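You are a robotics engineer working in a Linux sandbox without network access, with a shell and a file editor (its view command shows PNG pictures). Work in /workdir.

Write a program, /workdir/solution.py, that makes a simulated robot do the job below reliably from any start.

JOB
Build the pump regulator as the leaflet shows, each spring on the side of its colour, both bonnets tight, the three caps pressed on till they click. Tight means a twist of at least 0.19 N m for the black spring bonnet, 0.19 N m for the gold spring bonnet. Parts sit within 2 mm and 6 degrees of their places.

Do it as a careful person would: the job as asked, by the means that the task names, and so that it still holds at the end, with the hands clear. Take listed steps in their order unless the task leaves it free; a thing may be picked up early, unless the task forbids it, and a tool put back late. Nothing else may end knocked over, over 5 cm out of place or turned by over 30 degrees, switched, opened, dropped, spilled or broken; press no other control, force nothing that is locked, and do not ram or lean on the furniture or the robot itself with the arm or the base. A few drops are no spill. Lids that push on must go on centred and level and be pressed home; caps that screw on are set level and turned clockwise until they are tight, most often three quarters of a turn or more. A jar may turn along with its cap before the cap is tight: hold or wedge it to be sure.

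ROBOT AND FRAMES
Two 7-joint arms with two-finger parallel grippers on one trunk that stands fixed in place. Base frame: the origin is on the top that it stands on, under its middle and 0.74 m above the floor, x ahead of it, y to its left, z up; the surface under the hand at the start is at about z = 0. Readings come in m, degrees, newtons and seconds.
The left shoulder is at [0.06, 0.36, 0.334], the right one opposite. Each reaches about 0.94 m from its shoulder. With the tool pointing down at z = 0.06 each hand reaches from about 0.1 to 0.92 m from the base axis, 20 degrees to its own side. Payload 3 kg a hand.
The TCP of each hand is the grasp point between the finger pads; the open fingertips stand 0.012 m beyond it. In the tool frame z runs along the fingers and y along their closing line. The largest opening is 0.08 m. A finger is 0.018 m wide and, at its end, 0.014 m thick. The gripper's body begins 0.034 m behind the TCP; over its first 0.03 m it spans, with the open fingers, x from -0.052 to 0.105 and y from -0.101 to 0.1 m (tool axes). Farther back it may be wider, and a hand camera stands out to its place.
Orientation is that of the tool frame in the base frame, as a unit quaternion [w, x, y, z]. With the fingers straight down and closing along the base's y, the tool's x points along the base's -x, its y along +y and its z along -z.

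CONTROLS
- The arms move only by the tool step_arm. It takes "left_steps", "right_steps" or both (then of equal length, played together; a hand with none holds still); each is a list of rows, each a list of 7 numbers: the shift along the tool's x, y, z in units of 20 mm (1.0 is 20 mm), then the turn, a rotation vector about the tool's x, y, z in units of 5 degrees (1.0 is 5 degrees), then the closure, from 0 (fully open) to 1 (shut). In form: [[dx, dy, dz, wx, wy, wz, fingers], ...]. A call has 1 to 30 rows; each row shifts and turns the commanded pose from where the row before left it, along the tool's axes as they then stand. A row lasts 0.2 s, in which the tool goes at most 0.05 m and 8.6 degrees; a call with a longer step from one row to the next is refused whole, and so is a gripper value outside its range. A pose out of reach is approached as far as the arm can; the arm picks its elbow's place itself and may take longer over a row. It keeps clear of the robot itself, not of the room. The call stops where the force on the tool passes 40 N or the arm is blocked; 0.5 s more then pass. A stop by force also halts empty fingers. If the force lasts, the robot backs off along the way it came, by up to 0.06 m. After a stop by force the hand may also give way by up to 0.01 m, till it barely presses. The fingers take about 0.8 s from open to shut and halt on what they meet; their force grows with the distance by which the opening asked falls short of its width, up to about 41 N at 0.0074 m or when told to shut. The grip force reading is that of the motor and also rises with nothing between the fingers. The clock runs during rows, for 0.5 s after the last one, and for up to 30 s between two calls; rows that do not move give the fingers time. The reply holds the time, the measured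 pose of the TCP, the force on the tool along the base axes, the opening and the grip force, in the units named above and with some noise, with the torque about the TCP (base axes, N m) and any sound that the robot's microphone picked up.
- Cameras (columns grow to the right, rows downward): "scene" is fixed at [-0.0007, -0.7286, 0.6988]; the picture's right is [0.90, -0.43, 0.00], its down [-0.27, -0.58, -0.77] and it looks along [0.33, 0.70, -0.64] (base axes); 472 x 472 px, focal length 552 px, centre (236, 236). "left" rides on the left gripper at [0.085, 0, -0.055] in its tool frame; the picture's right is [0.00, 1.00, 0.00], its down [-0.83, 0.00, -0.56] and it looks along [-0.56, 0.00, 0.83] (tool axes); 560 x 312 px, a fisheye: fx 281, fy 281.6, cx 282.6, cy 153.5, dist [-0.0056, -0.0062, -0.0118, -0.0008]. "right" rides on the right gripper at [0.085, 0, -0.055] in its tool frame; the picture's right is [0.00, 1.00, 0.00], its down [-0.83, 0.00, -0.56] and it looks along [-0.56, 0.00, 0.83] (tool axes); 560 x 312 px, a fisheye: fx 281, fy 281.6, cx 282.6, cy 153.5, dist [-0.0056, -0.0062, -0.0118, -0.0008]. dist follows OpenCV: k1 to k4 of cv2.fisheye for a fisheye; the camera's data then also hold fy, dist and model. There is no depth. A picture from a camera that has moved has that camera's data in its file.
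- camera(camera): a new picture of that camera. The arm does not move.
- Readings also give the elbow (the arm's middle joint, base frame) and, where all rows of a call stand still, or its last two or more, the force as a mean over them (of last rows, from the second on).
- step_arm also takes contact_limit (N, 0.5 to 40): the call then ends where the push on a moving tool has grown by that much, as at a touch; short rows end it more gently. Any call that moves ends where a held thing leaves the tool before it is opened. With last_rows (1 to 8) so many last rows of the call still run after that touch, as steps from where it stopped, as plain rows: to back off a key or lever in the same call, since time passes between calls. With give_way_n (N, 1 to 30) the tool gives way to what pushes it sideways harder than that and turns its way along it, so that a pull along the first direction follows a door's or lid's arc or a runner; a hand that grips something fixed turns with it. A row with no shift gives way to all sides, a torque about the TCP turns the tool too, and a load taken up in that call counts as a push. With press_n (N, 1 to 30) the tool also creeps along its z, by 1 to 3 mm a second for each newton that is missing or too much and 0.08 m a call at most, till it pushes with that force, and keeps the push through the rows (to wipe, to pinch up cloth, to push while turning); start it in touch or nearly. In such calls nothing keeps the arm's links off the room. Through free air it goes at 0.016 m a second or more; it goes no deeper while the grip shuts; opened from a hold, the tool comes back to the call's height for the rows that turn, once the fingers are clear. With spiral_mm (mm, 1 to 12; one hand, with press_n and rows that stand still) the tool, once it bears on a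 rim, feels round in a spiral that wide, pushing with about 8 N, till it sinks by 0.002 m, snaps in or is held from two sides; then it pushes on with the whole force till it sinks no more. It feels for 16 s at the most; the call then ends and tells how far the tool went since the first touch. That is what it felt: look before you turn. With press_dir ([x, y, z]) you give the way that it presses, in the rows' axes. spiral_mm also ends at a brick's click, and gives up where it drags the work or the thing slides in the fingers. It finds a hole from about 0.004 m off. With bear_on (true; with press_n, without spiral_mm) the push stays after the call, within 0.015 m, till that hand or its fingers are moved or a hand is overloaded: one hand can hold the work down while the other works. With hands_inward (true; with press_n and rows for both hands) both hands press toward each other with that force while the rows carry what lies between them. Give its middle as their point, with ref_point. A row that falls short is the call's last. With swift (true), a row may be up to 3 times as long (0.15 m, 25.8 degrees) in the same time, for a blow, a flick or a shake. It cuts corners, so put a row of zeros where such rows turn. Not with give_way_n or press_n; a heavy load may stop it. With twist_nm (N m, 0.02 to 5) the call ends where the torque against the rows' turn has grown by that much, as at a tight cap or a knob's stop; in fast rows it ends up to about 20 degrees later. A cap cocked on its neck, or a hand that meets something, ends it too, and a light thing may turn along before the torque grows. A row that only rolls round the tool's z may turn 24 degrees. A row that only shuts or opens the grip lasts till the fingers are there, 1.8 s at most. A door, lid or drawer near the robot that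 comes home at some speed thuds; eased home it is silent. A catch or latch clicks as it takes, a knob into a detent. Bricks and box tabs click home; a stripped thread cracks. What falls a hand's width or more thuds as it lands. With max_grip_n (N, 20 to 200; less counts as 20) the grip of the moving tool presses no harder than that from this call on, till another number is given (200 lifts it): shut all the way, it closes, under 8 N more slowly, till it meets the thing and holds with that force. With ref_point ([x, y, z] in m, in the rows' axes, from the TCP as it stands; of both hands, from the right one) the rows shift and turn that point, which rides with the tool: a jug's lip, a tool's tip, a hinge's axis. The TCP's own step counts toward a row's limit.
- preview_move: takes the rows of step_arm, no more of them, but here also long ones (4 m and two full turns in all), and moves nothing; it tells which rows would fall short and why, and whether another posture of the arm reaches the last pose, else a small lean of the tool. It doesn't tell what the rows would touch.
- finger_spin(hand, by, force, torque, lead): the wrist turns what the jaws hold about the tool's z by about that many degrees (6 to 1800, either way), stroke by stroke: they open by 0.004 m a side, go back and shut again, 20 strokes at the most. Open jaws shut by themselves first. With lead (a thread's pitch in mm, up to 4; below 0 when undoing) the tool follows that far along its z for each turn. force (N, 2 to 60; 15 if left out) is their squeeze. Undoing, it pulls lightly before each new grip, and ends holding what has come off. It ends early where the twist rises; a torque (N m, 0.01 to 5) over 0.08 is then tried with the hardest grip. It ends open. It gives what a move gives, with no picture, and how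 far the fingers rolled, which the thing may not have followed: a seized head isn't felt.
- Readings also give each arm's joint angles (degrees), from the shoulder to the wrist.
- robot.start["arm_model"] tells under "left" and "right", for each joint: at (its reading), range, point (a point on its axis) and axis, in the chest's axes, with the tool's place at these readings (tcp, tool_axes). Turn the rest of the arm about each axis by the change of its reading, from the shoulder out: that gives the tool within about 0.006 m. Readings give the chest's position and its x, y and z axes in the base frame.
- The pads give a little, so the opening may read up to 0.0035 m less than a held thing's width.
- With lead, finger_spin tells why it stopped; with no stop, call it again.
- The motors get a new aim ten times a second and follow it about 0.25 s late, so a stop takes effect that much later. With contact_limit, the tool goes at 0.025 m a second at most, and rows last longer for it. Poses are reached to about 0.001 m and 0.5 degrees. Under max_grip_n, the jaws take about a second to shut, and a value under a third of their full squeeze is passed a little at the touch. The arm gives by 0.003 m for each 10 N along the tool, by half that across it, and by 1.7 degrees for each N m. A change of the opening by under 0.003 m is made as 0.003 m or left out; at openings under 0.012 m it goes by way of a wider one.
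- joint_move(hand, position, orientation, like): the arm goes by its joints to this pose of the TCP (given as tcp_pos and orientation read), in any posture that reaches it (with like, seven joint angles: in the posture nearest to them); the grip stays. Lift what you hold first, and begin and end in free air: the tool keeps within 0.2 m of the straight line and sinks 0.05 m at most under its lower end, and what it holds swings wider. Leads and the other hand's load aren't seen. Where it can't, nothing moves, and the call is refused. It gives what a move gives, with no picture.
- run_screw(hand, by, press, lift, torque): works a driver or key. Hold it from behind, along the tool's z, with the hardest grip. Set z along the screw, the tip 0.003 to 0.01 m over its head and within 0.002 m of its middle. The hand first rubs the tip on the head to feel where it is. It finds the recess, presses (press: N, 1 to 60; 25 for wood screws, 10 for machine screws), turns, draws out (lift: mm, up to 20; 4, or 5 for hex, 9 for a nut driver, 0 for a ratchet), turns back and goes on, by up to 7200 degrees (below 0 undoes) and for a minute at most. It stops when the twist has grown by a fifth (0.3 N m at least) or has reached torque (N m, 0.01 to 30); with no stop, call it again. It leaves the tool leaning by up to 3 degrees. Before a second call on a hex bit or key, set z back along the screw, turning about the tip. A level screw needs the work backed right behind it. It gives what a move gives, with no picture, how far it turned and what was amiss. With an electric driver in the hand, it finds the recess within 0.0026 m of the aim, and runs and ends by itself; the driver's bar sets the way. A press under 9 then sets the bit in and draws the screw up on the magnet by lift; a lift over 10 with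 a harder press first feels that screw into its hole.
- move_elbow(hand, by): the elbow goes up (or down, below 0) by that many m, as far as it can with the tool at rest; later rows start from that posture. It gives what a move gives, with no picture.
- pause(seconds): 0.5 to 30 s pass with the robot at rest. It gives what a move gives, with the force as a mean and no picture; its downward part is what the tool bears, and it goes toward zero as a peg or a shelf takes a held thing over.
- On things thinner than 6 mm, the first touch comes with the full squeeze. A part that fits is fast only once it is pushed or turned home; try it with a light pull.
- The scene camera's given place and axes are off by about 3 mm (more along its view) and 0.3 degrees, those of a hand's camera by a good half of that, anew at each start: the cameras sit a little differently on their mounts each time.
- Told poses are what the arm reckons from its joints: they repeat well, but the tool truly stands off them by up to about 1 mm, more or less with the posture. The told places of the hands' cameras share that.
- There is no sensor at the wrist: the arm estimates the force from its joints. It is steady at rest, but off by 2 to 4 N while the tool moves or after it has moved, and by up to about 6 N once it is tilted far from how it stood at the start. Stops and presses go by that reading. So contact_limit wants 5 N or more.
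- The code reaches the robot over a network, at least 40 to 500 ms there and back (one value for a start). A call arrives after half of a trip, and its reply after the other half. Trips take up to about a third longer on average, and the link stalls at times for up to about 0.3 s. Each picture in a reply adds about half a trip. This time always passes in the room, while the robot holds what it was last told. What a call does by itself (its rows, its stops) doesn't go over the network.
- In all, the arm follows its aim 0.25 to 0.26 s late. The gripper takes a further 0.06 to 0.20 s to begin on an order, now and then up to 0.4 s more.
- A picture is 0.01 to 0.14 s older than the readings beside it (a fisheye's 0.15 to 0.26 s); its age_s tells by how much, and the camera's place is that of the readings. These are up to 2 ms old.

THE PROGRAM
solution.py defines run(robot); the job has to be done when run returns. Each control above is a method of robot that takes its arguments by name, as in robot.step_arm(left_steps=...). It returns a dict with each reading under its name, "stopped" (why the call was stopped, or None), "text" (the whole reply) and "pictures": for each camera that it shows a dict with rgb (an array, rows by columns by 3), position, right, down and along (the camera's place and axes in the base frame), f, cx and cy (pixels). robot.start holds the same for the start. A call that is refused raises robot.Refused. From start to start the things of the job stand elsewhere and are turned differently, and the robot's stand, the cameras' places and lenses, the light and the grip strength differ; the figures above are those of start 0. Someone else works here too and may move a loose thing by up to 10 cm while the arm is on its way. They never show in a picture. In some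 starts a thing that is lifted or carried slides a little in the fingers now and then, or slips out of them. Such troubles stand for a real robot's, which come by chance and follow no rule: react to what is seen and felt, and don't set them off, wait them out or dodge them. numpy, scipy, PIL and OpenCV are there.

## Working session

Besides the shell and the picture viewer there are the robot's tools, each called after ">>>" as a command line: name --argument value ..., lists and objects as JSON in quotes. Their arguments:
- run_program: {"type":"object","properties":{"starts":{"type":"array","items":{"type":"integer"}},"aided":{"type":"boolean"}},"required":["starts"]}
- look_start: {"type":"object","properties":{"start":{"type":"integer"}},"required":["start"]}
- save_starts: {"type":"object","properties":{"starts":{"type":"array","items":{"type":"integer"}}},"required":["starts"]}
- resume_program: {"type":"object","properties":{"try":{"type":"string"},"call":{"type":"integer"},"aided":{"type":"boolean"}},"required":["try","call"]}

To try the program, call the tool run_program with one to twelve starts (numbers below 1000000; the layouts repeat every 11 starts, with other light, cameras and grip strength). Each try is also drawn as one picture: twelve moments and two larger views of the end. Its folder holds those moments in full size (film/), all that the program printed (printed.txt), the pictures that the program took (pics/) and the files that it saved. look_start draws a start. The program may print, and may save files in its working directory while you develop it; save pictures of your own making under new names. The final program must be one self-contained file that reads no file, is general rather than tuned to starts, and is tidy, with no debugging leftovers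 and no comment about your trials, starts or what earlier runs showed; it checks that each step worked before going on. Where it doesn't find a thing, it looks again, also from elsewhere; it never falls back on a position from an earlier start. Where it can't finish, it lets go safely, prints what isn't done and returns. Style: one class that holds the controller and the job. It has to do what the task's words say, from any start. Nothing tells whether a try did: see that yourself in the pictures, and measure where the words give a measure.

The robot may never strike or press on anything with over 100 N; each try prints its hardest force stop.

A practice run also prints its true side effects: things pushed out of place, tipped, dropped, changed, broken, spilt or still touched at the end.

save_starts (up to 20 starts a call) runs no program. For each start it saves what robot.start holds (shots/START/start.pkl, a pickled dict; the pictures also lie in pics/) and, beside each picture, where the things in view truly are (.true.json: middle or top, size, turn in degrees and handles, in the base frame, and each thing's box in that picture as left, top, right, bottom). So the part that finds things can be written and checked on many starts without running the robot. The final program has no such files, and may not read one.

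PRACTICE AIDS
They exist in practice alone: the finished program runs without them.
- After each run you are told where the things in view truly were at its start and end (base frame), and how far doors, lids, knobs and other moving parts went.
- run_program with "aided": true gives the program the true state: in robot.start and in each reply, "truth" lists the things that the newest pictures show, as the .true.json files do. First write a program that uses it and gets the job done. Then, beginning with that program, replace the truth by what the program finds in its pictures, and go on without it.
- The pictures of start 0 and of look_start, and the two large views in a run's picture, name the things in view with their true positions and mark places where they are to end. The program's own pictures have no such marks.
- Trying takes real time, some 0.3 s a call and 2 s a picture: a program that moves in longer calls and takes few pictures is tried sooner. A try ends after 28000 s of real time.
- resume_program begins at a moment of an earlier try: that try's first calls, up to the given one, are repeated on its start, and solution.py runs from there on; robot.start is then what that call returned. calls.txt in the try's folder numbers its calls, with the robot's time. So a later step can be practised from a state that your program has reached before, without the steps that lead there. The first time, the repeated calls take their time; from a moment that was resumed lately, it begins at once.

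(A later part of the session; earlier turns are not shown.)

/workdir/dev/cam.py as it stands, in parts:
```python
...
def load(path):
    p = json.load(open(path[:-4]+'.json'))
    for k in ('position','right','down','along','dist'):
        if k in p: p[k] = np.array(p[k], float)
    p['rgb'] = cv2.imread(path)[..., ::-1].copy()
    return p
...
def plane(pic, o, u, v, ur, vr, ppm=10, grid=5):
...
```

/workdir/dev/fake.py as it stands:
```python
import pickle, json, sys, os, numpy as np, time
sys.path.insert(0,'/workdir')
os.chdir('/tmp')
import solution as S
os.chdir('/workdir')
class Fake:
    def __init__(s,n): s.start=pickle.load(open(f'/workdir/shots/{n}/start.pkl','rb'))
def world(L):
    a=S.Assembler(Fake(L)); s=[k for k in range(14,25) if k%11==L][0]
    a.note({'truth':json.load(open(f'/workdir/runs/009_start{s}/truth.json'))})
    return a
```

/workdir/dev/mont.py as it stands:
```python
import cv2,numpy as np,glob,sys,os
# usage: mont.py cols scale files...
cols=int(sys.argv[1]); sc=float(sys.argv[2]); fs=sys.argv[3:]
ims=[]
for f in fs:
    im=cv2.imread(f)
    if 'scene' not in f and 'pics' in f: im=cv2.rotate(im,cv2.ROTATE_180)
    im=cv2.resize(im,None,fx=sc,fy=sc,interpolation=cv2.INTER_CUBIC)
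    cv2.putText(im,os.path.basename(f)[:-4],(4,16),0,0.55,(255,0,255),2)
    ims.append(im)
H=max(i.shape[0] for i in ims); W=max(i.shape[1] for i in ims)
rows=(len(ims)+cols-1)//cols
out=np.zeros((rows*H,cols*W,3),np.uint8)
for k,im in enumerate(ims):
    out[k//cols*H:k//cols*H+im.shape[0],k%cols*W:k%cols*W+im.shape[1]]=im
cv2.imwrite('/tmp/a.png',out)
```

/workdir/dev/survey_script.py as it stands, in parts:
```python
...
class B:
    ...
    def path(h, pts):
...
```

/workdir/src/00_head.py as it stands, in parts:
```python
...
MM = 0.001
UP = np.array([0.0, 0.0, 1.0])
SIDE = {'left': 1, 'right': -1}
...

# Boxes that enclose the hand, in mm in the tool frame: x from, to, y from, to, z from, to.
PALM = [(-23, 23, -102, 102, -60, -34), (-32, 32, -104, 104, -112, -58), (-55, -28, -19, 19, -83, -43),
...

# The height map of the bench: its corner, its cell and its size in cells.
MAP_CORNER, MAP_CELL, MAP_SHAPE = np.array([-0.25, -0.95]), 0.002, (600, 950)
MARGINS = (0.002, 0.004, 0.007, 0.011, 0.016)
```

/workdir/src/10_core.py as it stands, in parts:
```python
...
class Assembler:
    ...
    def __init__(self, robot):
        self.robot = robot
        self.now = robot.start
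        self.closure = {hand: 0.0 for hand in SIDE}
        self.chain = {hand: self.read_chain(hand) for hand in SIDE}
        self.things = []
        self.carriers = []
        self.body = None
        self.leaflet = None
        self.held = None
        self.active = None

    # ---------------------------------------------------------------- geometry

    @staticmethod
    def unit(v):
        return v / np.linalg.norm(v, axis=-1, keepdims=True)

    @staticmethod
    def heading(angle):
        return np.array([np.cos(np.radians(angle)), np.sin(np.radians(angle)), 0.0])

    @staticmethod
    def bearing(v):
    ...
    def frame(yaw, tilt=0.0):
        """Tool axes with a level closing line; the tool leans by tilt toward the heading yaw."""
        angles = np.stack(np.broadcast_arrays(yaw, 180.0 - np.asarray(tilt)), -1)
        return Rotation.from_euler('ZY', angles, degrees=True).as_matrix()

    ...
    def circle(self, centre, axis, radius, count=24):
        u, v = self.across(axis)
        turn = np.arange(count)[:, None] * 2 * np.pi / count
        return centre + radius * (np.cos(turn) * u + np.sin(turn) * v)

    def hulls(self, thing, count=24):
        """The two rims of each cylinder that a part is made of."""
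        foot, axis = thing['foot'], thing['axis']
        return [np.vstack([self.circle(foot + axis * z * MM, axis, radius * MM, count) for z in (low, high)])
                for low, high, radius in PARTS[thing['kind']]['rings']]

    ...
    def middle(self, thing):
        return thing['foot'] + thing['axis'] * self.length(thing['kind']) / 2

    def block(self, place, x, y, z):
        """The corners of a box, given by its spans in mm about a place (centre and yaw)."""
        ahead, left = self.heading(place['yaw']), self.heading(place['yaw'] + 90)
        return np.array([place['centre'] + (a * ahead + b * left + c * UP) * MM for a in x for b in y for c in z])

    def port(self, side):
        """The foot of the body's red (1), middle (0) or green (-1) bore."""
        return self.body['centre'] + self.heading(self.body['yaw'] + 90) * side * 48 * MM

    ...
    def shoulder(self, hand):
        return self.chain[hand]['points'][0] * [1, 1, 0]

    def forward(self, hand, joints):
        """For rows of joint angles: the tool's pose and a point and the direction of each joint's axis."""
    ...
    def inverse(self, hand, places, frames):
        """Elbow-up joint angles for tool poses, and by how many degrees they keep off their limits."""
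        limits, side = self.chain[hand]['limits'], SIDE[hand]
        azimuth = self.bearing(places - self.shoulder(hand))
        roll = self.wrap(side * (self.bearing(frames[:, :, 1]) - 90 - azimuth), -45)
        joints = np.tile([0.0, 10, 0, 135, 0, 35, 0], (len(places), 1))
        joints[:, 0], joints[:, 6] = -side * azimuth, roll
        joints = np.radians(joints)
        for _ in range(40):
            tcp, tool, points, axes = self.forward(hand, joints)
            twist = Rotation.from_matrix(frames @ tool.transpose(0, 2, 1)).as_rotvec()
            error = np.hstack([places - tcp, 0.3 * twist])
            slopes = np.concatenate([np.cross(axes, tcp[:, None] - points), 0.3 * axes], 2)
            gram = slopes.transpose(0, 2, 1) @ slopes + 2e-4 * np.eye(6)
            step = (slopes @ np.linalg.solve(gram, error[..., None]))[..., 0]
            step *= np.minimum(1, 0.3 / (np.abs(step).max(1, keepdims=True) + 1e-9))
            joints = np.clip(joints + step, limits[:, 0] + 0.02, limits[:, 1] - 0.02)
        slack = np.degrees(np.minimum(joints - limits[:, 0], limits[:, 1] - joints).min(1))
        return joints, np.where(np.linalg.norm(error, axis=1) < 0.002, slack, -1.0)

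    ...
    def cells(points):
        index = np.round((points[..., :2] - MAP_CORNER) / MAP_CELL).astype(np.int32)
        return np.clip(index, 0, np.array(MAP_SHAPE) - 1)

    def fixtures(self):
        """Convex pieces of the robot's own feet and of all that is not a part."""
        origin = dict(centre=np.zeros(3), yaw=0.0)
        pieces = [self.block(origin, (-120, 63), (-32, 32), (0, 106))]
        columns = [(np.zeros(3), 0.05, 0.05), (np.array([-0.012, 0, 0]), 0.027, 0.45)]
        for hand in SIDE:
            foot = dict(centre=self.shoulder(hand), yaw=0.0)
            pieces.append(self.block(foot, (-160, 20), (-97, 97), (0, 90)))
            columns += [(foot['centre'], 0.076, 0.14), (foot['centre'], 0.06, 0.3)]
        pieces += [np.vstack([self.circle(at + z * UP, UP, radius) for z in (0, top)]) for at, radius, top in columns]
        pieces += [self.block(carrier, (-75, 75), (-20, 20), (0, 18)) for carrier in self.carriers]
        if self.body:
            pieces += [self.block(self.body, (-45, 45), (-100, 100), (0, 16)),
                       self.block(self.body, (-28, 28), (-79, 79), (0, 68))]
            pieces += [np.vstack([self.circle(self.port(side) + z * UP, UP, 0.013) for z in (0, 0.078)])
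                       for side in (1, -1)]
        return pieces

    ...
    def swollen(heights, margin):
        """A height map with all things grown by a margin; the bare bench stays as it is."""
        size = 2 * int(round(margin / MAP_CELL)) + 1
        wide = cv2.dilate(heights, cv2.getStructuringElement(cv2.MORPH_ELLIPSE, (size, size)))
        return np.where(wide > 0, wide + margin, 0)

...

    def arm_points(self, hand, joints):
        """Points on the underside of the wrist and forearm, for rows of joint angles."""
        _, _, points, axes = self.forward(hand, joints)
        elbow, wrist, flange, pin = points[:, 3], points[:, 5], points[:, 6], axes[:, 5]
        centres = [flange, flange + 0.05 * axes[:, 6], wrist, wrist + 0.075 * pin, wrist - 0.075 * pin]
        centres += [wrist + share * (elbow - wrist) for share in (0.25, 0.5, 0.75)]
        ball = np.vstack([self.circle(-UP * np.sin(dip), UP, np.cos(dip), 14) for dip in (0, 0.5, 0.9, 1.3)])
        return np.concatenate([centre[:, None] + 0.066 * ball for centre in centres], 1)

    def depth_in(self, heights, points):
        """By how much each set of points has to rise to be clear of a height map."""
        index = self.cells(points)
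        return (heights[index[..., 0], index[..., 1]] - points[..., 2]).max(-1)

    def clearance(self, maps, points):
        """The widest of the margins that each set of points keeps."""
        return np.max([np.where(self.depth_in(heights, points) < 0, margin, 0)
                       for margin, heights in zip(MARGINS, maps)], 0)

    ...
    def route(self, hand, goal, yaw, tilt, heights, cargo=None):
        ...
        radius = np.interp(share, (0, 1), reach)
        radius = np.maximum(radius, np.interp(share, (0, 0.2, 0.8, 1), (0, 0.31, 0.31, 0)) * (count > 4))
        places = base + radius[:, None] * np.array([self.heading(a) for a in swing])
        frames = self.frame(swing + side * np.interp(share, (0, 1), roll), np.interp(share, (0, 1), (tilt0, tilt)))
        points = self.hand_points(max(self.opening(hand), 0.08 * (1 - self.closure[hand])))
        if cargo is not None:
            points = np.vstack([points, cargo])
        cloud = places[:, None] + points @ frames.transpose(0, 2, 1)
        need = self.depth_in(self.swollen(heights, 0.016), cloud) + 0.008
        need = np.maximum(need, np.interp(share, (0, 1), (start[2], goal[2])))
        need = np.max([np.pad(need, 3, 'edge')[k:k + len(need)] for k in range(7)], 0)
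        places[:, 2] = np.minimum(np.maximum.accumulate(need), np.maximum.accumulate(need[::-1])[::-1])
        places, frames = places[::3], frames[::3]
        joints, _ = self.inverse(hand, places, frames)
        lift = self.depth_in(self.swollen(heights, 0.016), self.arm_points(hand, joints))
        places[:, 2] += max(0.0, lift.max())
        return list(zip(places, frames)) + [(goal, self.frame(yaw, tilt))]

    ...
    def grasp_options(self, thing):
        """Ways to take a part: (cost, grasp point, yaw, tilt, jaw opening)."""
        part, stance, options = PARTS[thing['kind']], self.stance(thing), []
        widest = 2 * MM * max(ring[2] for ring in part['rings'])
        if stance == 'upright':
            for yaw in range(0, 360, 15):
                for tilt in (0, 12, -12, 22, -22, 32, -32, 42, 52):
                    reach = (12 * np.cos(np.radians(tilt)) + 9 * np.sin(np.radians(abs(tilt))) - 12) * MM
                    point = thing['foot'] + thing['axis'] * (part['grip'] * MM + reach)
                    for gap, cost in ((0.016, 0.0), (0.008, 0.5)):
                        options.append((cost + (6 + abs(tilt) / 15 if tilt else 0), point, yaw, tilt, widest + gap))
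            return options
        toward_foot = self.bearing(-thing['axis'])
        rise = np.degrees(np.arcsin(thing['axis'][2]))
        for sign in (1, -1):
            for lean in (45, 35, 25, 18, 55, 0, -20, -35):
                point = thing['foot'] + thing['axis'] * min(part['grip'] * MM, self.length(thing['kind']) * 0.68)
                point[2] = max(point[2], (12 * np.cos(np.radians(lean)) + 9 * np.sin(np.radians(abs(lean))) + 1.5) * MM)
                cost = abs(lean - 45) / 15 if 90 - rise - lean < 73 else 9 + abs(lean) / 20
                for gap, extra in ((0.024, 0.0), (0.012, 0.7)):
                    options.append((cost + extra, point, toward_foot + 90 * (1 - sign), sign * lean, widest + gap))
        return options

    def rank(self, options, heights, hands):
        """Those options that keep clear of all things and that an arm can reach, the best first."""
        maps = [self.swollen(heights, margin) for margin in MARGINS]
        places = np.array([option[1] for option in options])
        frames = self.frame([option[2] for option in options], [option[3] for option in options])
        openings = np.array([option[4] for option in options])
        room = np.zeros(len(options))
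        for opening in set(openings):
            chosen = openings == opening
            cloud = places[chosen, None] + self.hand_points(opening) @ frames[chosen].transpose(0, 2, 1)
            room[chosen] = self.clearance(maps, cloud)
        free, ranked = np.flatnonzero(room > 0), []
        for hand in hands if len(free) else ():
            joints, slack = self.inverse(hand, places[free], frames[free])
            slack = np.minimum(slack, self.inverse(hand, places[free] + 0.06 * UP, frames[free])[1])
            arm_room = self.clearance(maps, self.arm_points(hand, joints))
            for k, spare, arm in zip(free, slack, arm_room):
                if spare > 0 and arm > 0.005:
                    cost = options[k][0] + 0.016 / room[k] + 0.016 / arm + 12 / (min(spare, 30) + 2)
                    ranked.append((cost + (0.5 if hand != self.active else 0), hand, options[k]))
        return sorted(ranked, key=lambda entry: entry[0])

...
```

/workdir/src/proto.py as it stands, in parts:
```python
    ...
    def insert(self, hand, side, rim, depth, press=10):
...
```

```bash
cd /workdir; python3 - <<'E'
import re
p='src/10_core.py'; s=open(p).read()
old=s[s.index('    def fixtures(self):'):s.index('    @staticmethod\n    def swollen')]
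new='''    def column(self, centre, radius, top):
        return np.vstack([self.circle(centre + z * UP, UP, radius) for z in (0, top)])

    def own_pieces(self):
        """Convex pieces of the robot's post and of the feet of its arms."""
        pieces = [self.block(dict(centre=np.zeros(3), yaw=0.0), (-120, 63), (-32, 32), (0, 106)),
                  self.column(np.zeros(3), 0.05, 0.05), self.column(np.array([-0.012, 0, 0]), 0.027, 0.45)]
        for hand in SIDE:
            foot = self.shoulder(hand)
            pieces += [self.block(dict(centre=foot, yaw=0.0), (-160, 0), (-97, 97), (0, 90)),
                       self.column(foot, 0.076, 0.14), self.column(foot, 0.06, 0.3)]
        return pieces

    def fixed_pieces(self):
        """Convex pieces of the carriers and of the regulator's body."""
        pieces = [self.block(carrier, (-75, 75), (-20, 20), (0, 18)) for carrier in self.carriers]
        if self.body:
            pieces += [self.block(self.body, (-45, 45), (-100, 100), (0, 16)),
                       self.block(self.body, (-28, 28), (-79, 79), (0, 68)),
                       self.column(self.port(1), 0.013, 0.078), self.column(self.port(-1), 0.013, 0.078)]
        return pieces

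    def height_map(self, pieces):
        heights = np.zeros(MAP_SHAPE, np.float32)
        for piece in sorted(pieces, key=lambda corners: corners[:, 2].max()):
            outline = cv2.convexHull(np.ascontiguousarray(self.cells(piece)[:, ::-1]))
            cv2.fillConvexPoly(heights, outline, float(piece[:, 2].max()))
        return heights

    def relief(self, skip=None):
        """The height map of all that is known to stand on the bench, but for one part."""
        pieces = self.fixed_pieces()
        for thing in self.things:
            if thing is not skip:
                pieces += self.hulls(thing)
        if self.leaflet:
            pieces += [self.block(self.leaflet, (x, 200), (-213, 213), (0, min(270, (x + 6) * 1.45)))
                       for x in range(-2, 196, 4)]
        return self.height_map(pieces)

'''
s=s.replace(old,new)
s=s.replace('''        self.things = []
''','''        self.own = self.height_map(self.own_pieces())
        self.own_maps = [self.swollen(self.own, 2.5 * margin) for margin in MARGINS]
        self.things = []
''',1)
s=s.replace('''        need = self.depth_in(self.swollen(heights, 0.016), cloud) + 0.008
''','''        wide = self.swollen(heights, 0.016)
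        need = self.depth_in(np.maximum(wide, np.minimum(self.own_maps[-2], 0.17)), cloud) + 0.008
''')
s=s.replace("lift = self.depth_in(self.swollen(heights, 0.016), self.arm_points(hand, joints))","lift = self.depth_in(wide, self.arm_points(hand, joints))")
s=s.replace('''        room = np.zeros(len(options))
''','''        room, own_room = np.zeros((2, len(options)))
''')
s=s.replace('''            room[chosen] = self.clearance(maps, cloud)
        free, ranked = np.flatnonzero(room > 0), []
''','''            room[chosen], own_room[chosen] = self.clearance(maps, cloud), self.clearance(self.own_maps, cloud)
        free, ranked = np.flatnonzero((room > 0) & (own_room > 0)), []
''')
s=s.replace('''            arm_room = self.clearance(maps, self.arm_points(hand, joints))
            for k, spare, arm in zip(free, slack, arm_room):
                if spare > 0 and arm > 0.005:
                    cost = options[k][0] + 0.016 / room[k] + 0.016 / arm + 12 / (min(spare, 30) + 2)
''','''            links = self.arm_points(hand, joints)
            crowding = (self.own[tuple(np.moveaxis(self.cells(links), -1, 0))] > links[..., 2]).mean(1)
            for k, spare, arm, crowded in zip(free, slack, self.clearance(maps, links), crowding):
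                if spare > 0 and arm > 0.005:
                    cost = options[k][0] + 0.016 / room[k] + 0.016 / arm + 0.016 / own_room[k]
                    cost += 12 / (min(spare, 30) + 2) + 30 * crowded
''')
open(p,'w').write(s)
E
cat src/00_head.py src/10_core.py src/proto.py > solution.py; python3 - <<'E'
import sys; sys.path.insert(0,'dev')
from fake import *
for L in range(11):
    a=world(L); out=[]
    t0=time.time()
    for t in a.things:
        r=a.rank(a.grasp_options(t),a.relief(t),('left','right'))
        if not r: out.append(f"{t['kind']}: NONE {t['foot']}")
        elif r[0][0]>7: out.append(f"{t['kind']}: {r[0][0]:.1f} {r[0][1][0]} {r[0][2][2]:.0f} {r[0][2][3]}")
    print(L,round(time.time()-t0,1),len(a.things),out)
E
```

```text
0 3.9 14 ['spring guide: 15.0 l 0 -32', 'damping jet: NONE [ 0.087 -0.01   0.   ]', 'green tamper cap: 14.1 l 180 -12']
1 3.9 14 ['spring seat: NONE [0.089 0.244 0.   ]', 'spring guide: 13.7 l 210 -12', 'gold spring bonnet: NONE [ 0.2363 -0.0581  0.019 ]']
2 3.7 14 ['spring seat: 13.2 r 240 -12', 'flow spool: 11.0 r 75 0', 'spring seat: 13.2 r 15 12', 'green regulator spring: 12.8 l 45 -32', 'spring guide: 15.0 l 0 -32', 'damping jet: NONE [0.263 0.042 0.   ]', 'red tamper cap: NONE [0.023 0.205 0.   ]', 'green tamper cap: 16.6 l 180 -22', 'jet cap: 16.9 r 165 22']
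3 4.2 14 ['spring seat: 15.1 l 180 -12', 'flow spool: 12.0 r 120 -32', 'spring guide: 11.4 l 90 -22', 'gold spring bonnet: 7.7 r 259 -18', 'jet cap: 13.3 l 180 22']
4 4.2 14 ['spring guide: NONE [0.268 0.166 0.   ]', 'flow spool: 11.6 r 105 -12', 'red tamper cap: 17.2 l 90 -22', 'gold spring bonnet: 14.2 r 137 0', 'green tamper cap: 8.6 l 330 0']
5 3.7 14 ['spring seat: 11.4 l 330 0', 'spring guide: 7.4 r 180 0', 'gold spring bonnet: 7.0 l 248 -18', 'green tamper cap: 12.6 l 270 -22', 'jet cap: 12.6 l 0 -22', 'spring seat: 14.1 l 75 0', 'green regulator spring: 11.4 r 75 0']
6 4.0 14 ['spring seat: NONE [0.245 0.04  0.   ]', 'spring guide: 12.0 l 210 22', 'damping jet: NONE [0.241 0.15  0.   ]', 'gold spring bonnet: NONE [0.3836 0.0593 0.019 ]', 'green tamper cap: 19.9 l 195 22']
7 3.8 14 ['spring seat: 14.8 l 210 -12', 'green regulator spring: 15.8 l 165 -22', 'damping jet: 17.7 l 255 -12', 'black spring bonnet: NONE [ 0.1159 -0.1054  0.017 ]', 'green tamper cap: 12.0 l 15 -12', 'gold spring bonnet: 15.2 r -22 -20', 'jet cap: NONE [0.146 0.433 0.   ]']
8 4.2 14 ['spring seat: 15.3 l 0 -22', 'green regulator spring: 9.0 l 240 0', 'damping jet: 13.0 l 210 -12', 'black spring bonnet: NONE [0.4092 0.1748 0.017 ]', 'red tamper cap: 14.3 l 300 -12', 'gold spring bonnet: NONE [0.2479 0.0476 0.019 ]']
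9 3.8 14 ['green regulator spring: 8.5 l 180 0', 'spring guide: 12.9 l 285 12', 'damping jet: NONE [ 0.379 -0.05   0.   ]', 'spring seat: 19.0 r 120 -12', 'red tamper cap: 14.4 l 300 -32']
10 4.2 14 ['green regulator spring: 13.0 l 210 22', 'spring guide: 15.0 l 0 -32', 'damping jet: NONE [0.15  0.236 0.   ]', 'black spring bonnet: NONE [0.3849 0.0077 0.017 ]', 'red tamper cap: 13.4 r 90 12', 'gold spring bonnet: 17.5 l 152 20']
```

>>> run_program --starts '[10]' --aided true

```text
start 10: the program crashed; ended at 53 s after 22 calls; force stops 0; side effects: none; picture: runs/011_start10/film.png
truly, at the start (base frame, m): pressure spool middle [0.249, 0.015, 0.033], turned -104.0 degrees; spring seat middle [0.121, 0.085, 0.008], turned -143.0 degrees; red regulator spring middle [0.335, -0.071, 0.018], turned -73.0 degrees; spring guide middle [0.192, 0.12, 0.011], turned -51.0 degrees; flow spool middle [0.296, 0.329, 0.027], turned 151.0 degrees; spring seat middle [0.344, -0.357, 0.008], turned 9.0 degrees; green regulator spring middle [0.279, 0.476, 0.018], turned -141.0 degrees; spring guide middle [0.38, 0.091, 0.011], turned 5.0 degrees; damping jet middle [0.15, 0.236, 0.009], turned -158.0 degrees; black spring bonnet middle [0.39, -0.034, 0.017], turned -83.0 degrees; red tamper cap middle [0.11, 0.207, 0.009], turned -79.0 degrees; gold spring bonnet middle [0.358, 0.425, 0.019], turned 152.0 degrees; green tamper cap middle [0.375, -0.163, 0.009], turned 2.0 degrees; jet cap middle [0.394, 0.222, 0.012], turned -16.0 degrees; regulator leaflet middle [0.577, 0.132, 0.133], turned -91.0 degrees; right spool carrier middle [0.23, 0.32, 0.009], turned -90.0 degrees
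truly, at the end (base frame, m): pressure spool middle [0.249, 0.015, 0.033], turned -104.0 degrees; spring seat middle [0.121, 0.085, 0.008], turned -143.0 degrees; red regulator spring middle [0.335, -0.071, 0.018], turned -73.0 degrees; spring guide middle [0.192, 0.12, 0.011], turned -51.0 degrees; flow spool middle [0.296, 0.329, 0.027], turned 151.0 degrees; spring seat middle [0.344, -0.357, 0.008], turned 9.0 degrees; green regulator spring middle [0.279, 0.476, 0.018], turned -141.0 degrees; spring guide middle [0.38, 0.091, 0.011], turned 5.0 degrees; damping jet middle [0.15, 0.236, 0.009], turned -158.0 degrees; black spring bonnet middle [0.39, -0.034, 0.017], turned -83.0 degrees; red tamper cap middle [0.11, 0.207, 0.009], turned -79.0 degrees; gold spring bonnet middle [0.358, 0.425, 0.019], turned 152.0 degrees; green tamper cap middle [0.375, -0.163, 0.009], turned 2.0 degrees; jet cap middle [0.394, 0.222, 0.012], turned -16.0 degrees
Traceback (most recent call last):
  File "solution.py", line 597, in run
    Assembler(robot).run()
    ~~~~~~~~~~~~~~~~~~~~^^
  File "solution.py", line 582, in run
    hand = self.fetch(kind)
  File "solution.py", line 547, in fetch
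    hand = self.pick(thing)
  File "solution.py", line 491, in pick
    if not found: raise Failed('no grasp ' + thing['kind'])
                  ^^^^^^^^^^^^^^^^^^^^^^^^^^^^^^^^^^^^^^^^^
<run_path>.Failed: no grasp damping jet
```

```bash
cd /workdir; python3 - <<'E'
import sys; sys.path.insert(0,'dev')
from cam import *
import glob
for f in ['runs/004_start9/pics/007*.png','runs/004_start9/pics/011*.png','runs/004_start9/pics/016*.png','runs/006_start4/pics/028*.png','runs/006_start4/pics/033*.png','runs/006_start4/pics/037*.png']:
    p=load(glob.glob(f)[0]); print(f,p['position'],p['along'])
E
python3 dev/mont.py 3 1.0 runs/004_start9/pics/0{07,11,16}*.png runs/006_start4/pics/0{28,33,37}*.png
```

```text
runs/004_start9/pics/007*.png [ 0.3342 -0.0395  0.2994] [ 0.0063  0.0032 -1.    ]
runs/004_start9/pics/011*.png [ 0.3346 -0.0399  0.1895] [-5.0e-04  4.2e-03 -1.0e+00]
runs/004_start9/pics/016*.png [ 0.2239 -0.0392  0.1639] [ 0.6956  0.0016 -0.7184]
runs/006_start4/pics/028*.png [0.3398 0.0217 0.1474] [ 6.000e-04  7.029e-01 -7.113e-01]
runs/006_start4/pics/033*.png [0.2406 0.0994 0.1702] [ 6.943e-01 -4.000e-04 -7.197e-01]
runs/006_start4/pics/037*.png [0.2657 0.1107 0.2272] [ 0.5285 -0.0051 -0.8489]
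```

View /tmp/a.png

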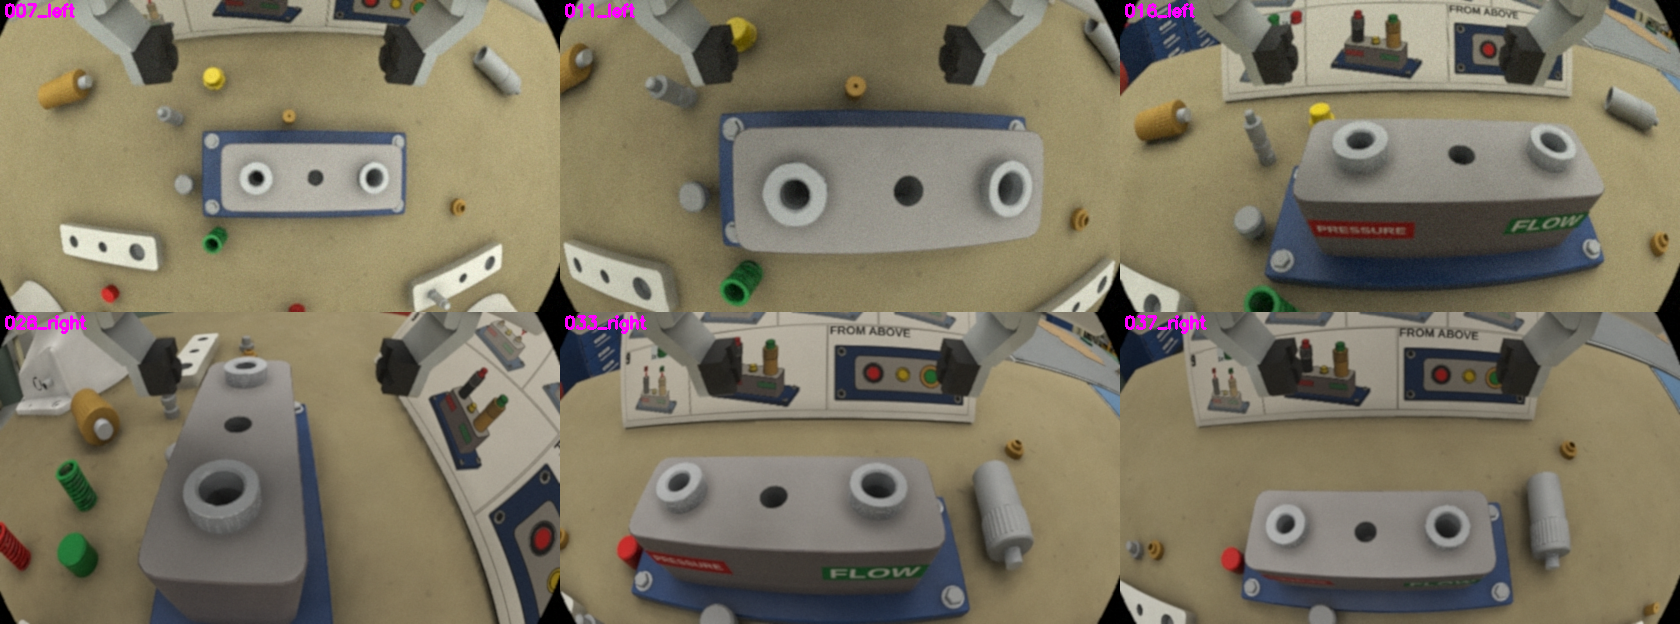

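```bash
cd /workdir; python3 - <<'E'
import sys; sys.path.insert(0,'dev')
from cam import *
d='runs/004_start9/pics/'
a=plane(load(d+'007_left.png'),[0.32,-0.069,0.010],[0,-1,0],[1,0,0],(-120,120),(-60,60),ppm=6,grid=5)
b=plane(load(d+'016_left.png'),[0.32-0.044,-0.069,0.0],[0,-1,0],[0,0,1],(-120,120),(-10,50),ppm=6,grid=5)
cv2.imwrite('/tmp/a.png',np.vstack([a,b]))
E
```

```text
(no output)
```

View /tmp/a.png

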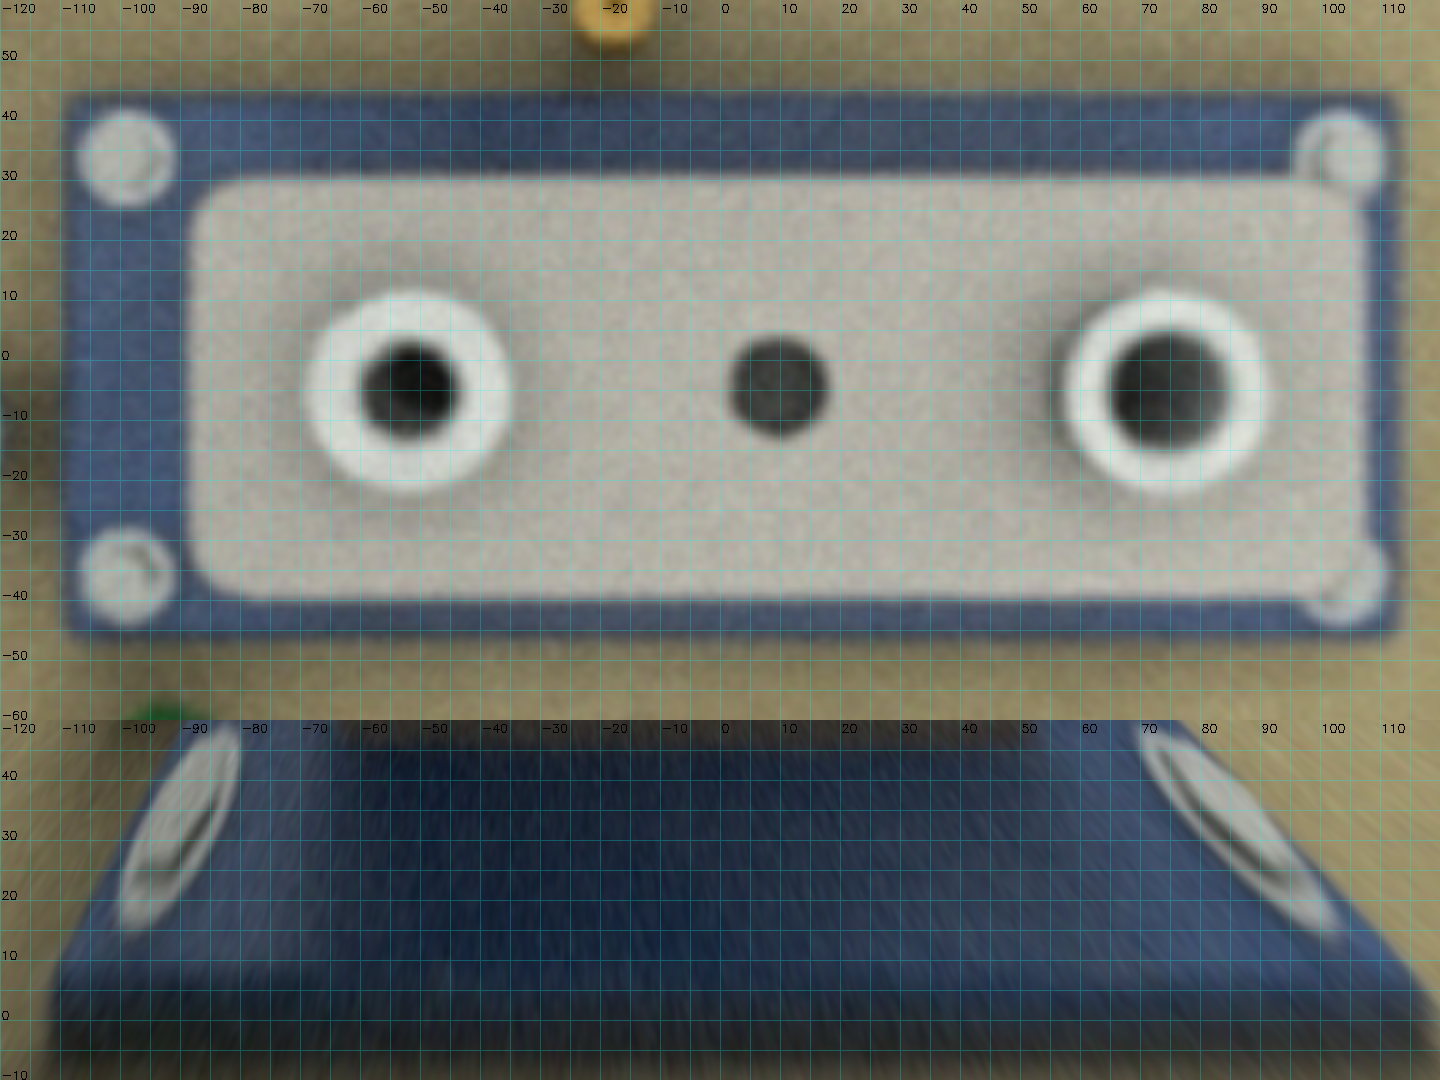

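```bash
cd /workdir; python3 - <<'E'
p='src/10_core.py'; s=open(p).read()
s=s.replace('''            pieces += [self.block(self.body, (-45, 45), (-100, 100), (0, 16)),
''','''            pieces += [self.column(bolt, 0.007, 0.018) for bolt in self.block(self.body, (-35, 35), (-101, 101), (0,))]
            pieces += [self.block(self.body, (-45, 45), (-112, 112), (0, 11)),
''')
s=s.replace('''        centres = [flange, flange + 0.05 * axes[:, 6], wrist, wrist + 0.075 * pin, wrist - 0.075 * pin]
''','''        centres = [flange + 0.107 * axes[:, 6], flange + 0.15 * axes[:, 6], wrist + 0.06 * pin, wrist - 0.06 * pin]
''')
s=s.replace("centre[:, None] + 0.066 * ball","centre[:, None] + 0.062 * ball")
open(p,'w').write(s)
E
cat > dev/ranks.py <<'E'
import sys; sys.path.insert(0,'dev')
from fake import *
for L in range(11):
    a=world(L); out=[]
    print('right axis', a.chain['right']['axes'][6]) if L==0 else None
    t0=time.time()
    for t in a.things:
        r=a.rank(a.grasp_options(t),a.relief(t),('left','right'))
        if not r: out.append(f"{t['kind']}: NONE {t['foot']}")
        elif r[0][0]>10: out.append(f"{t['kind']}: {r[0][0]:.1f} {r[0][1][0]} {r[0][2][2]:.0f} {r[0][2][3]}")
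    print(L,round(time.time()-t0,1),len(a.things),out)
E
cat src/00_head.py src/10_core.py src/proto.py > solution.py; python3 dev/ranks.py
```

```text
right axis [-0.0002  0.0001 -1.    ]
0 3.8 14 ['spring guide: 13.1 l 0 -22', 'flow spool: 14.2 l 90 42', 'spring seat: 11.6 l 105 -22', 'green regulator spring: 11.5 l 345 -12', 'damping jet: NONE [ 0.087 -0.01   0.   ]', 'green tamper cap: 13.7 l 180 -12']
1 3.6 14 ['spring seat: NONE [0.089 0.244 0.   ]', 'green regulator spring: 12.4 l 180 22', 'spring guide: 13.7 l 210 -12', 'black spring bonnet: NONE [ 0.4498 -0.2891  0.017 ]', 'red tamper cap: 16.7 l 285 -32', 'gold spring bonnet: NONE [ 0.2363 -0.0581  0.019 ]']
2 3.7 14 ['spring seat: 16.1 l 270 -22', 'flow spool: 15.4 l 105 42', 'spring seat: NONE [0.205 0.194 0.   ]', 'green regulator spring: 12.8 l 45 -32', 'spring guide: 13.2 l 0 -22', 'damping jet: NONE [0.263 0.042 0.   ]', 'red tamper cap: NONE [0.023 0.205 0.   ]', 'green tamper cap: 16.6 l 180 -22', 'jet cap: NONE [0.133 0.244 0.   ]']
3 4.1 14 ['spring seat: 15.1 l 180 -12', 'flow spool: 13.7 l 225 32', 'spring guide: 11.0 l 270 0', 'gold spring bonnet: NONE [0.102  0.2202 0.019 ]', 'jet cap: 13.3 l 180 22']
4 4.0 14 ['spring seat: 12.7 l 180 22', 'red regulator spring: 12.0 l 180 12', 'spring guide: 21.1 l 180 -12', 'flow spool: 14.9 l 180 32', 'green regulator spring: 13.8 l 345 -22', 'black spring bonnet: 12.9 l 353 -25', 'red tamper cap: NONE [0.307 0.252 0.   ]', 'gold spring bonnet: NONE [0.1887 0.1934 0.019 ]']
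5 3.7 14 ['spring seat: 11.4 l 330 0', 'black spring bonnet: NONE [ 0.4184 -0.4137  0.017 ]', 'green tamper cap: NONE [ 0.319 -0.093  0.   ]', 'jet cap: 12.6 l 0 -22', 'spring seat: 14.2 l 75 0', 'green regulator spring: NONE [0.052 0.199 0.   ]', 'damping jet: 14.0 l 240 22']
6 4.0 14 ['spring seat: NONE [0.245 0.04  0.   ]', 'flow spool: 12.6 l 225 -32', 'spring guide: 12.0 l 210 22', 'damping jet: NONE [0.241 0.15  0.   ]', 'gold spring bonnet: NONE [0.3836 0.0593 0.019 ]', 'green tamper cap: 19.9 l 195 22']
7 3.9 14 ['spring seat: 14.4 l 210 -12', 'green regulator spring: 13.6 l 165 -22', 'damping jet: NONE [0.315 0.008 0.   ]', 'black spring bonnet: NONE [ 0.1159 -0.1054  0.017 ]', 'green tamper cap: 12.0 l 15 -12', 'gold spring bonnet: NONE [0.1259 0.1393 0.019 ]', 'jet cap: NONE [0.146 0.433 0.   ]']
8 4.3 14 ['flow spool: 12.0 l 345 -22', 'spring seat: 14.8 l 0 -22', 'spring guide: 12.9 l 300 -22', 'damping jet: 13.0 l 210 -12', 'black spring bonnet: NONE [0.4092 0.1748 0.017 ]', 'red tamper cap: 13.9 l 300 -12', 'gold spring bonnet: NONE [0.2479 0.0476 0.019 ]']
9 3.8 14 ['spring guide: 14.0 l 270 12', 'damping jet: 15.0 l 0 -32', 'spring seat: NONE [0.114 0.199 0.   ]', 'red tamper cap: 14.4 l 300 -32']
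10 3.9 14 ['spring seat: 12.5 l 240 22', 'spring guide: 12.5 l 330 -22', 'flow spool: 12.6 l 165 32', 'green regulator spring: 13.0 l 210 22', 'spring guide: 12.6 l 0 -22', 'damping jet: NONE [0.15  0.236 0.   ]', 'black spring bonnet: NONE [0.3849 0.0077 0.017 ]', 'red tamper cap: NONE [0.11  0.207 0.   ]', 'gold spring bonnet: 17.5 l 152 20']
```

```bash
cd /workdir; python3 - <<'E'
p='src/00_head.py'; s=open(p).read()
old=s[s.index('# Boxes that enclose'):s.index('# The height map of')]
s=s.replace(old,'''# The hand as prisms, in mm in the tool frame: half the width along y, and the outline in x and z.
HAND = [(103, [(-21, -34), (21, -34), (32, -95), (32, -112), (-32, -112), (-32, -95)]),
        (19, [(-28, -43), (-53, -43), (-53, -83), (-28, -83)]),
        (8, [(28, -86), (76, -65), (80, -74), (30, -97)]),
        (18, [(95, -48), (110, -70), (90, -84), (75, -62)]),
        (46, [(-46, -112), (46, -112), (46, -200), (-46, -200)])]

''')
open(p,'w').write(s)
p='src/10_core.py'; s=open(p).read()
old=s[s.index('    @staticmethod\n    def hand_points'):s.index('    def arm_points')]
s=s.replace(old,'''    @staticmethod
    def hand_points(opening):
        """Points on the hand's faces, in the tool frame."""
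        half = opening / MM / 2
        prisms = [(-width, width, outline, 11) for width, outline in HAND]
        for sign in (1, -1):
            prisms += [(sign * half, sign * (half + 14), [(-9, 12), (9, 12), (9, -9), (-9, -9)], 7),
                       (sign * (half + 12), sign * (half + 27), [(-10, -20), (10, -20), (10, -34), (-10, -34)], 10)]
        points = []
        for left, right, outline, pitch in prisms:
            corners = np.array(outline, float)
            rim = np.vstack([np.linspace(a, b, int(np.linalg.norm(b - a) / pitch) + 1, endpoint=False)
                             for a, b in zip(corners, np.roll(corners, -1, 0))])
            points += [np.insert(rim, 1, y, 1) for y in np.linspace(left, right, int(abs(right - left) / pitch) + 2)]
            points += [np.insert((rim[::2] + corners.mean(0)) / 2, 1, y, 1) for y in (left, right)]
        return np.vstack(points) * MM

''')
s=s.replace('''        _, _, points, axes = self.forward(hand, joints)
        elbow, wrist, flange, pin = points[:, 3], points[:, 5], points[:, 6], axes[:, 5]
        centres = [flange + 0.107 * axes[:, 6], flange + 0.15 * axes[:, 6], wrist + 0.06 * pin, wrist - 0.06 * pin]
''','''        tcp, tool, points, axes = self.forward(hand, joints)
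        elbow, wrist, pin = points[:, 3], points[:, 5], axes[:, 5]
        centres = [tcp - 0.207 * tool[:, :, 2], wrist + 0.06 * pin, wrist - 0.06 * pin]
''')
s=s.replace("for yaw in range(0, 360, 15):\n                for tilt in (0, 12, -12, 22, -22, 32, -32, 42, 52):","for yaw in range(0, 360, 10):\n                for tilt in (0, 10, -10, 18, -18, 26, -26, 33, -33, -41, -50):")
s=s.replace("for lean in (45, 35, 25, 18, 55, 0, -20, -35):","for lean in (45, 38, 31, 25, 19, 55, 8, 0, -10, -20, -32):")
s=s.replace("self.swollen(self.own, 2.5 * margin)","self.swollen(self.own, 2 * margin)")
open(p,'w').write(s)
E
cat > dev/ranks.py <<'E'
import sys; sys.path.insert(0,'dev')
from fake import *
ORDER=['damping jet','jet cap','pressure spool','flow spool','spring seat','red regulator spring','green regulator spring','spring guide','black spring bonnet','gold spring bonnet','red tamper cap','green tamper cap']
for L in range(11):
    a=world(L); out=[]
    t0=time.time()
    todo=sorted(a.things,key=lambda t:ORDER.index(t['kind']))
    for t in todo:
        r=a.rank(a.grasp_options(t),a.relief(t),('left','right'))
        if not r:
            keep=a.things; a.things=[t]; r=a.rank(a.grasp_options(t),a.relief(t),('left','right')); a.things=keep
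            out.append(f"\n     {t['kind']}: {'BLOCKED' if r else 'NONE'} {a.middle(t)} body {a.body['centre'][1]:.2f}\n")
        elif r[0][0]>10: out.append(f"{t['kind']}: {r[0][0]:.1f} {r[0][1][0]} {r[0][2][2]:.0f} {r[0][2][3]};")
        a.things=[x for x in a.things if x is not t]
    print(L,round(time.time()-t0,1),*out)
E
cat src/00_head.py src/10_core.py src/proto.py > solution.py; python3 dev/ranks.py
```

```text
0 6.9 damping jet: 16.5 l 0 -33; spring guide: 10.9 l 0 0; green tamper cap: 13.5 l 180 -10;
1 6.6 spring seat: 15.1 r 130 33; 
     gold spring bonnet: NONE [ 0.245 -0.017  0.019] body -0.07

2 6.7 
     damping jet: BLOCKED [0.263 0.042 0.009] body 0.13
 jet cap: 12.4 r 160 18; green regulator spring: 12.8 l 50 -33; red tamper cap: 13.2 r 130 26; green tamper cap: 13.5 r 180 -10;
3 7.0 jet cap: 12.2 r 190 26; spring guide: 10.6 r 90 -10;
4 6.8 spring guide: 13.5 r 180 -10; black spring bonnet: 12.0 l 353 -38; gold spring bonnet: 13.3 r 137 0; 
     red tamper cap: NONE [0.307 0.252 0.009] body 0.13

5 6.4 
     green tamper cap: NONE [ 0.319 -0.093  0.009] body 0.03

6 7.0 damping jet: 16.1 r 140 -41; spring seat: 10.9 r 170 0; spring guide: 12.0 l 210 18; 
     gold spring bonnet: NONE [0.4   0.098 0.019] body 0.13
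 green tamper cap: 13.4 r 200 33;
7 6.6 
     damping jet: BLOCKED [0.315 0.008 0.009] body 0.13
 jet cap: 20.1 l 50 -50; spring seat: 11.5 r 170 -18; 
     black spring bonnet: NONE [ 0.133 -0.067  0.017] body 0.13
 gold spring bonnet: 14.6 r 158 0;
8 7.3 spring seat: 14.0 l 20 -10; 
     black spring bonnet: NONE [0.399 0.134 0.017] body 0.03
 
     gold spring bonnet: NONE [0.237 0.007 0.019] body 0.03

9 6.4 damping jet: 10.9 l 0 0; spring guide: 13.5 r 70 -10;
10 6.9 green regulator spring: 12.2 r 260 -26; spring guide: 10.9 r 0 0; black spring bonnet: 15.9 l 277 0;
```

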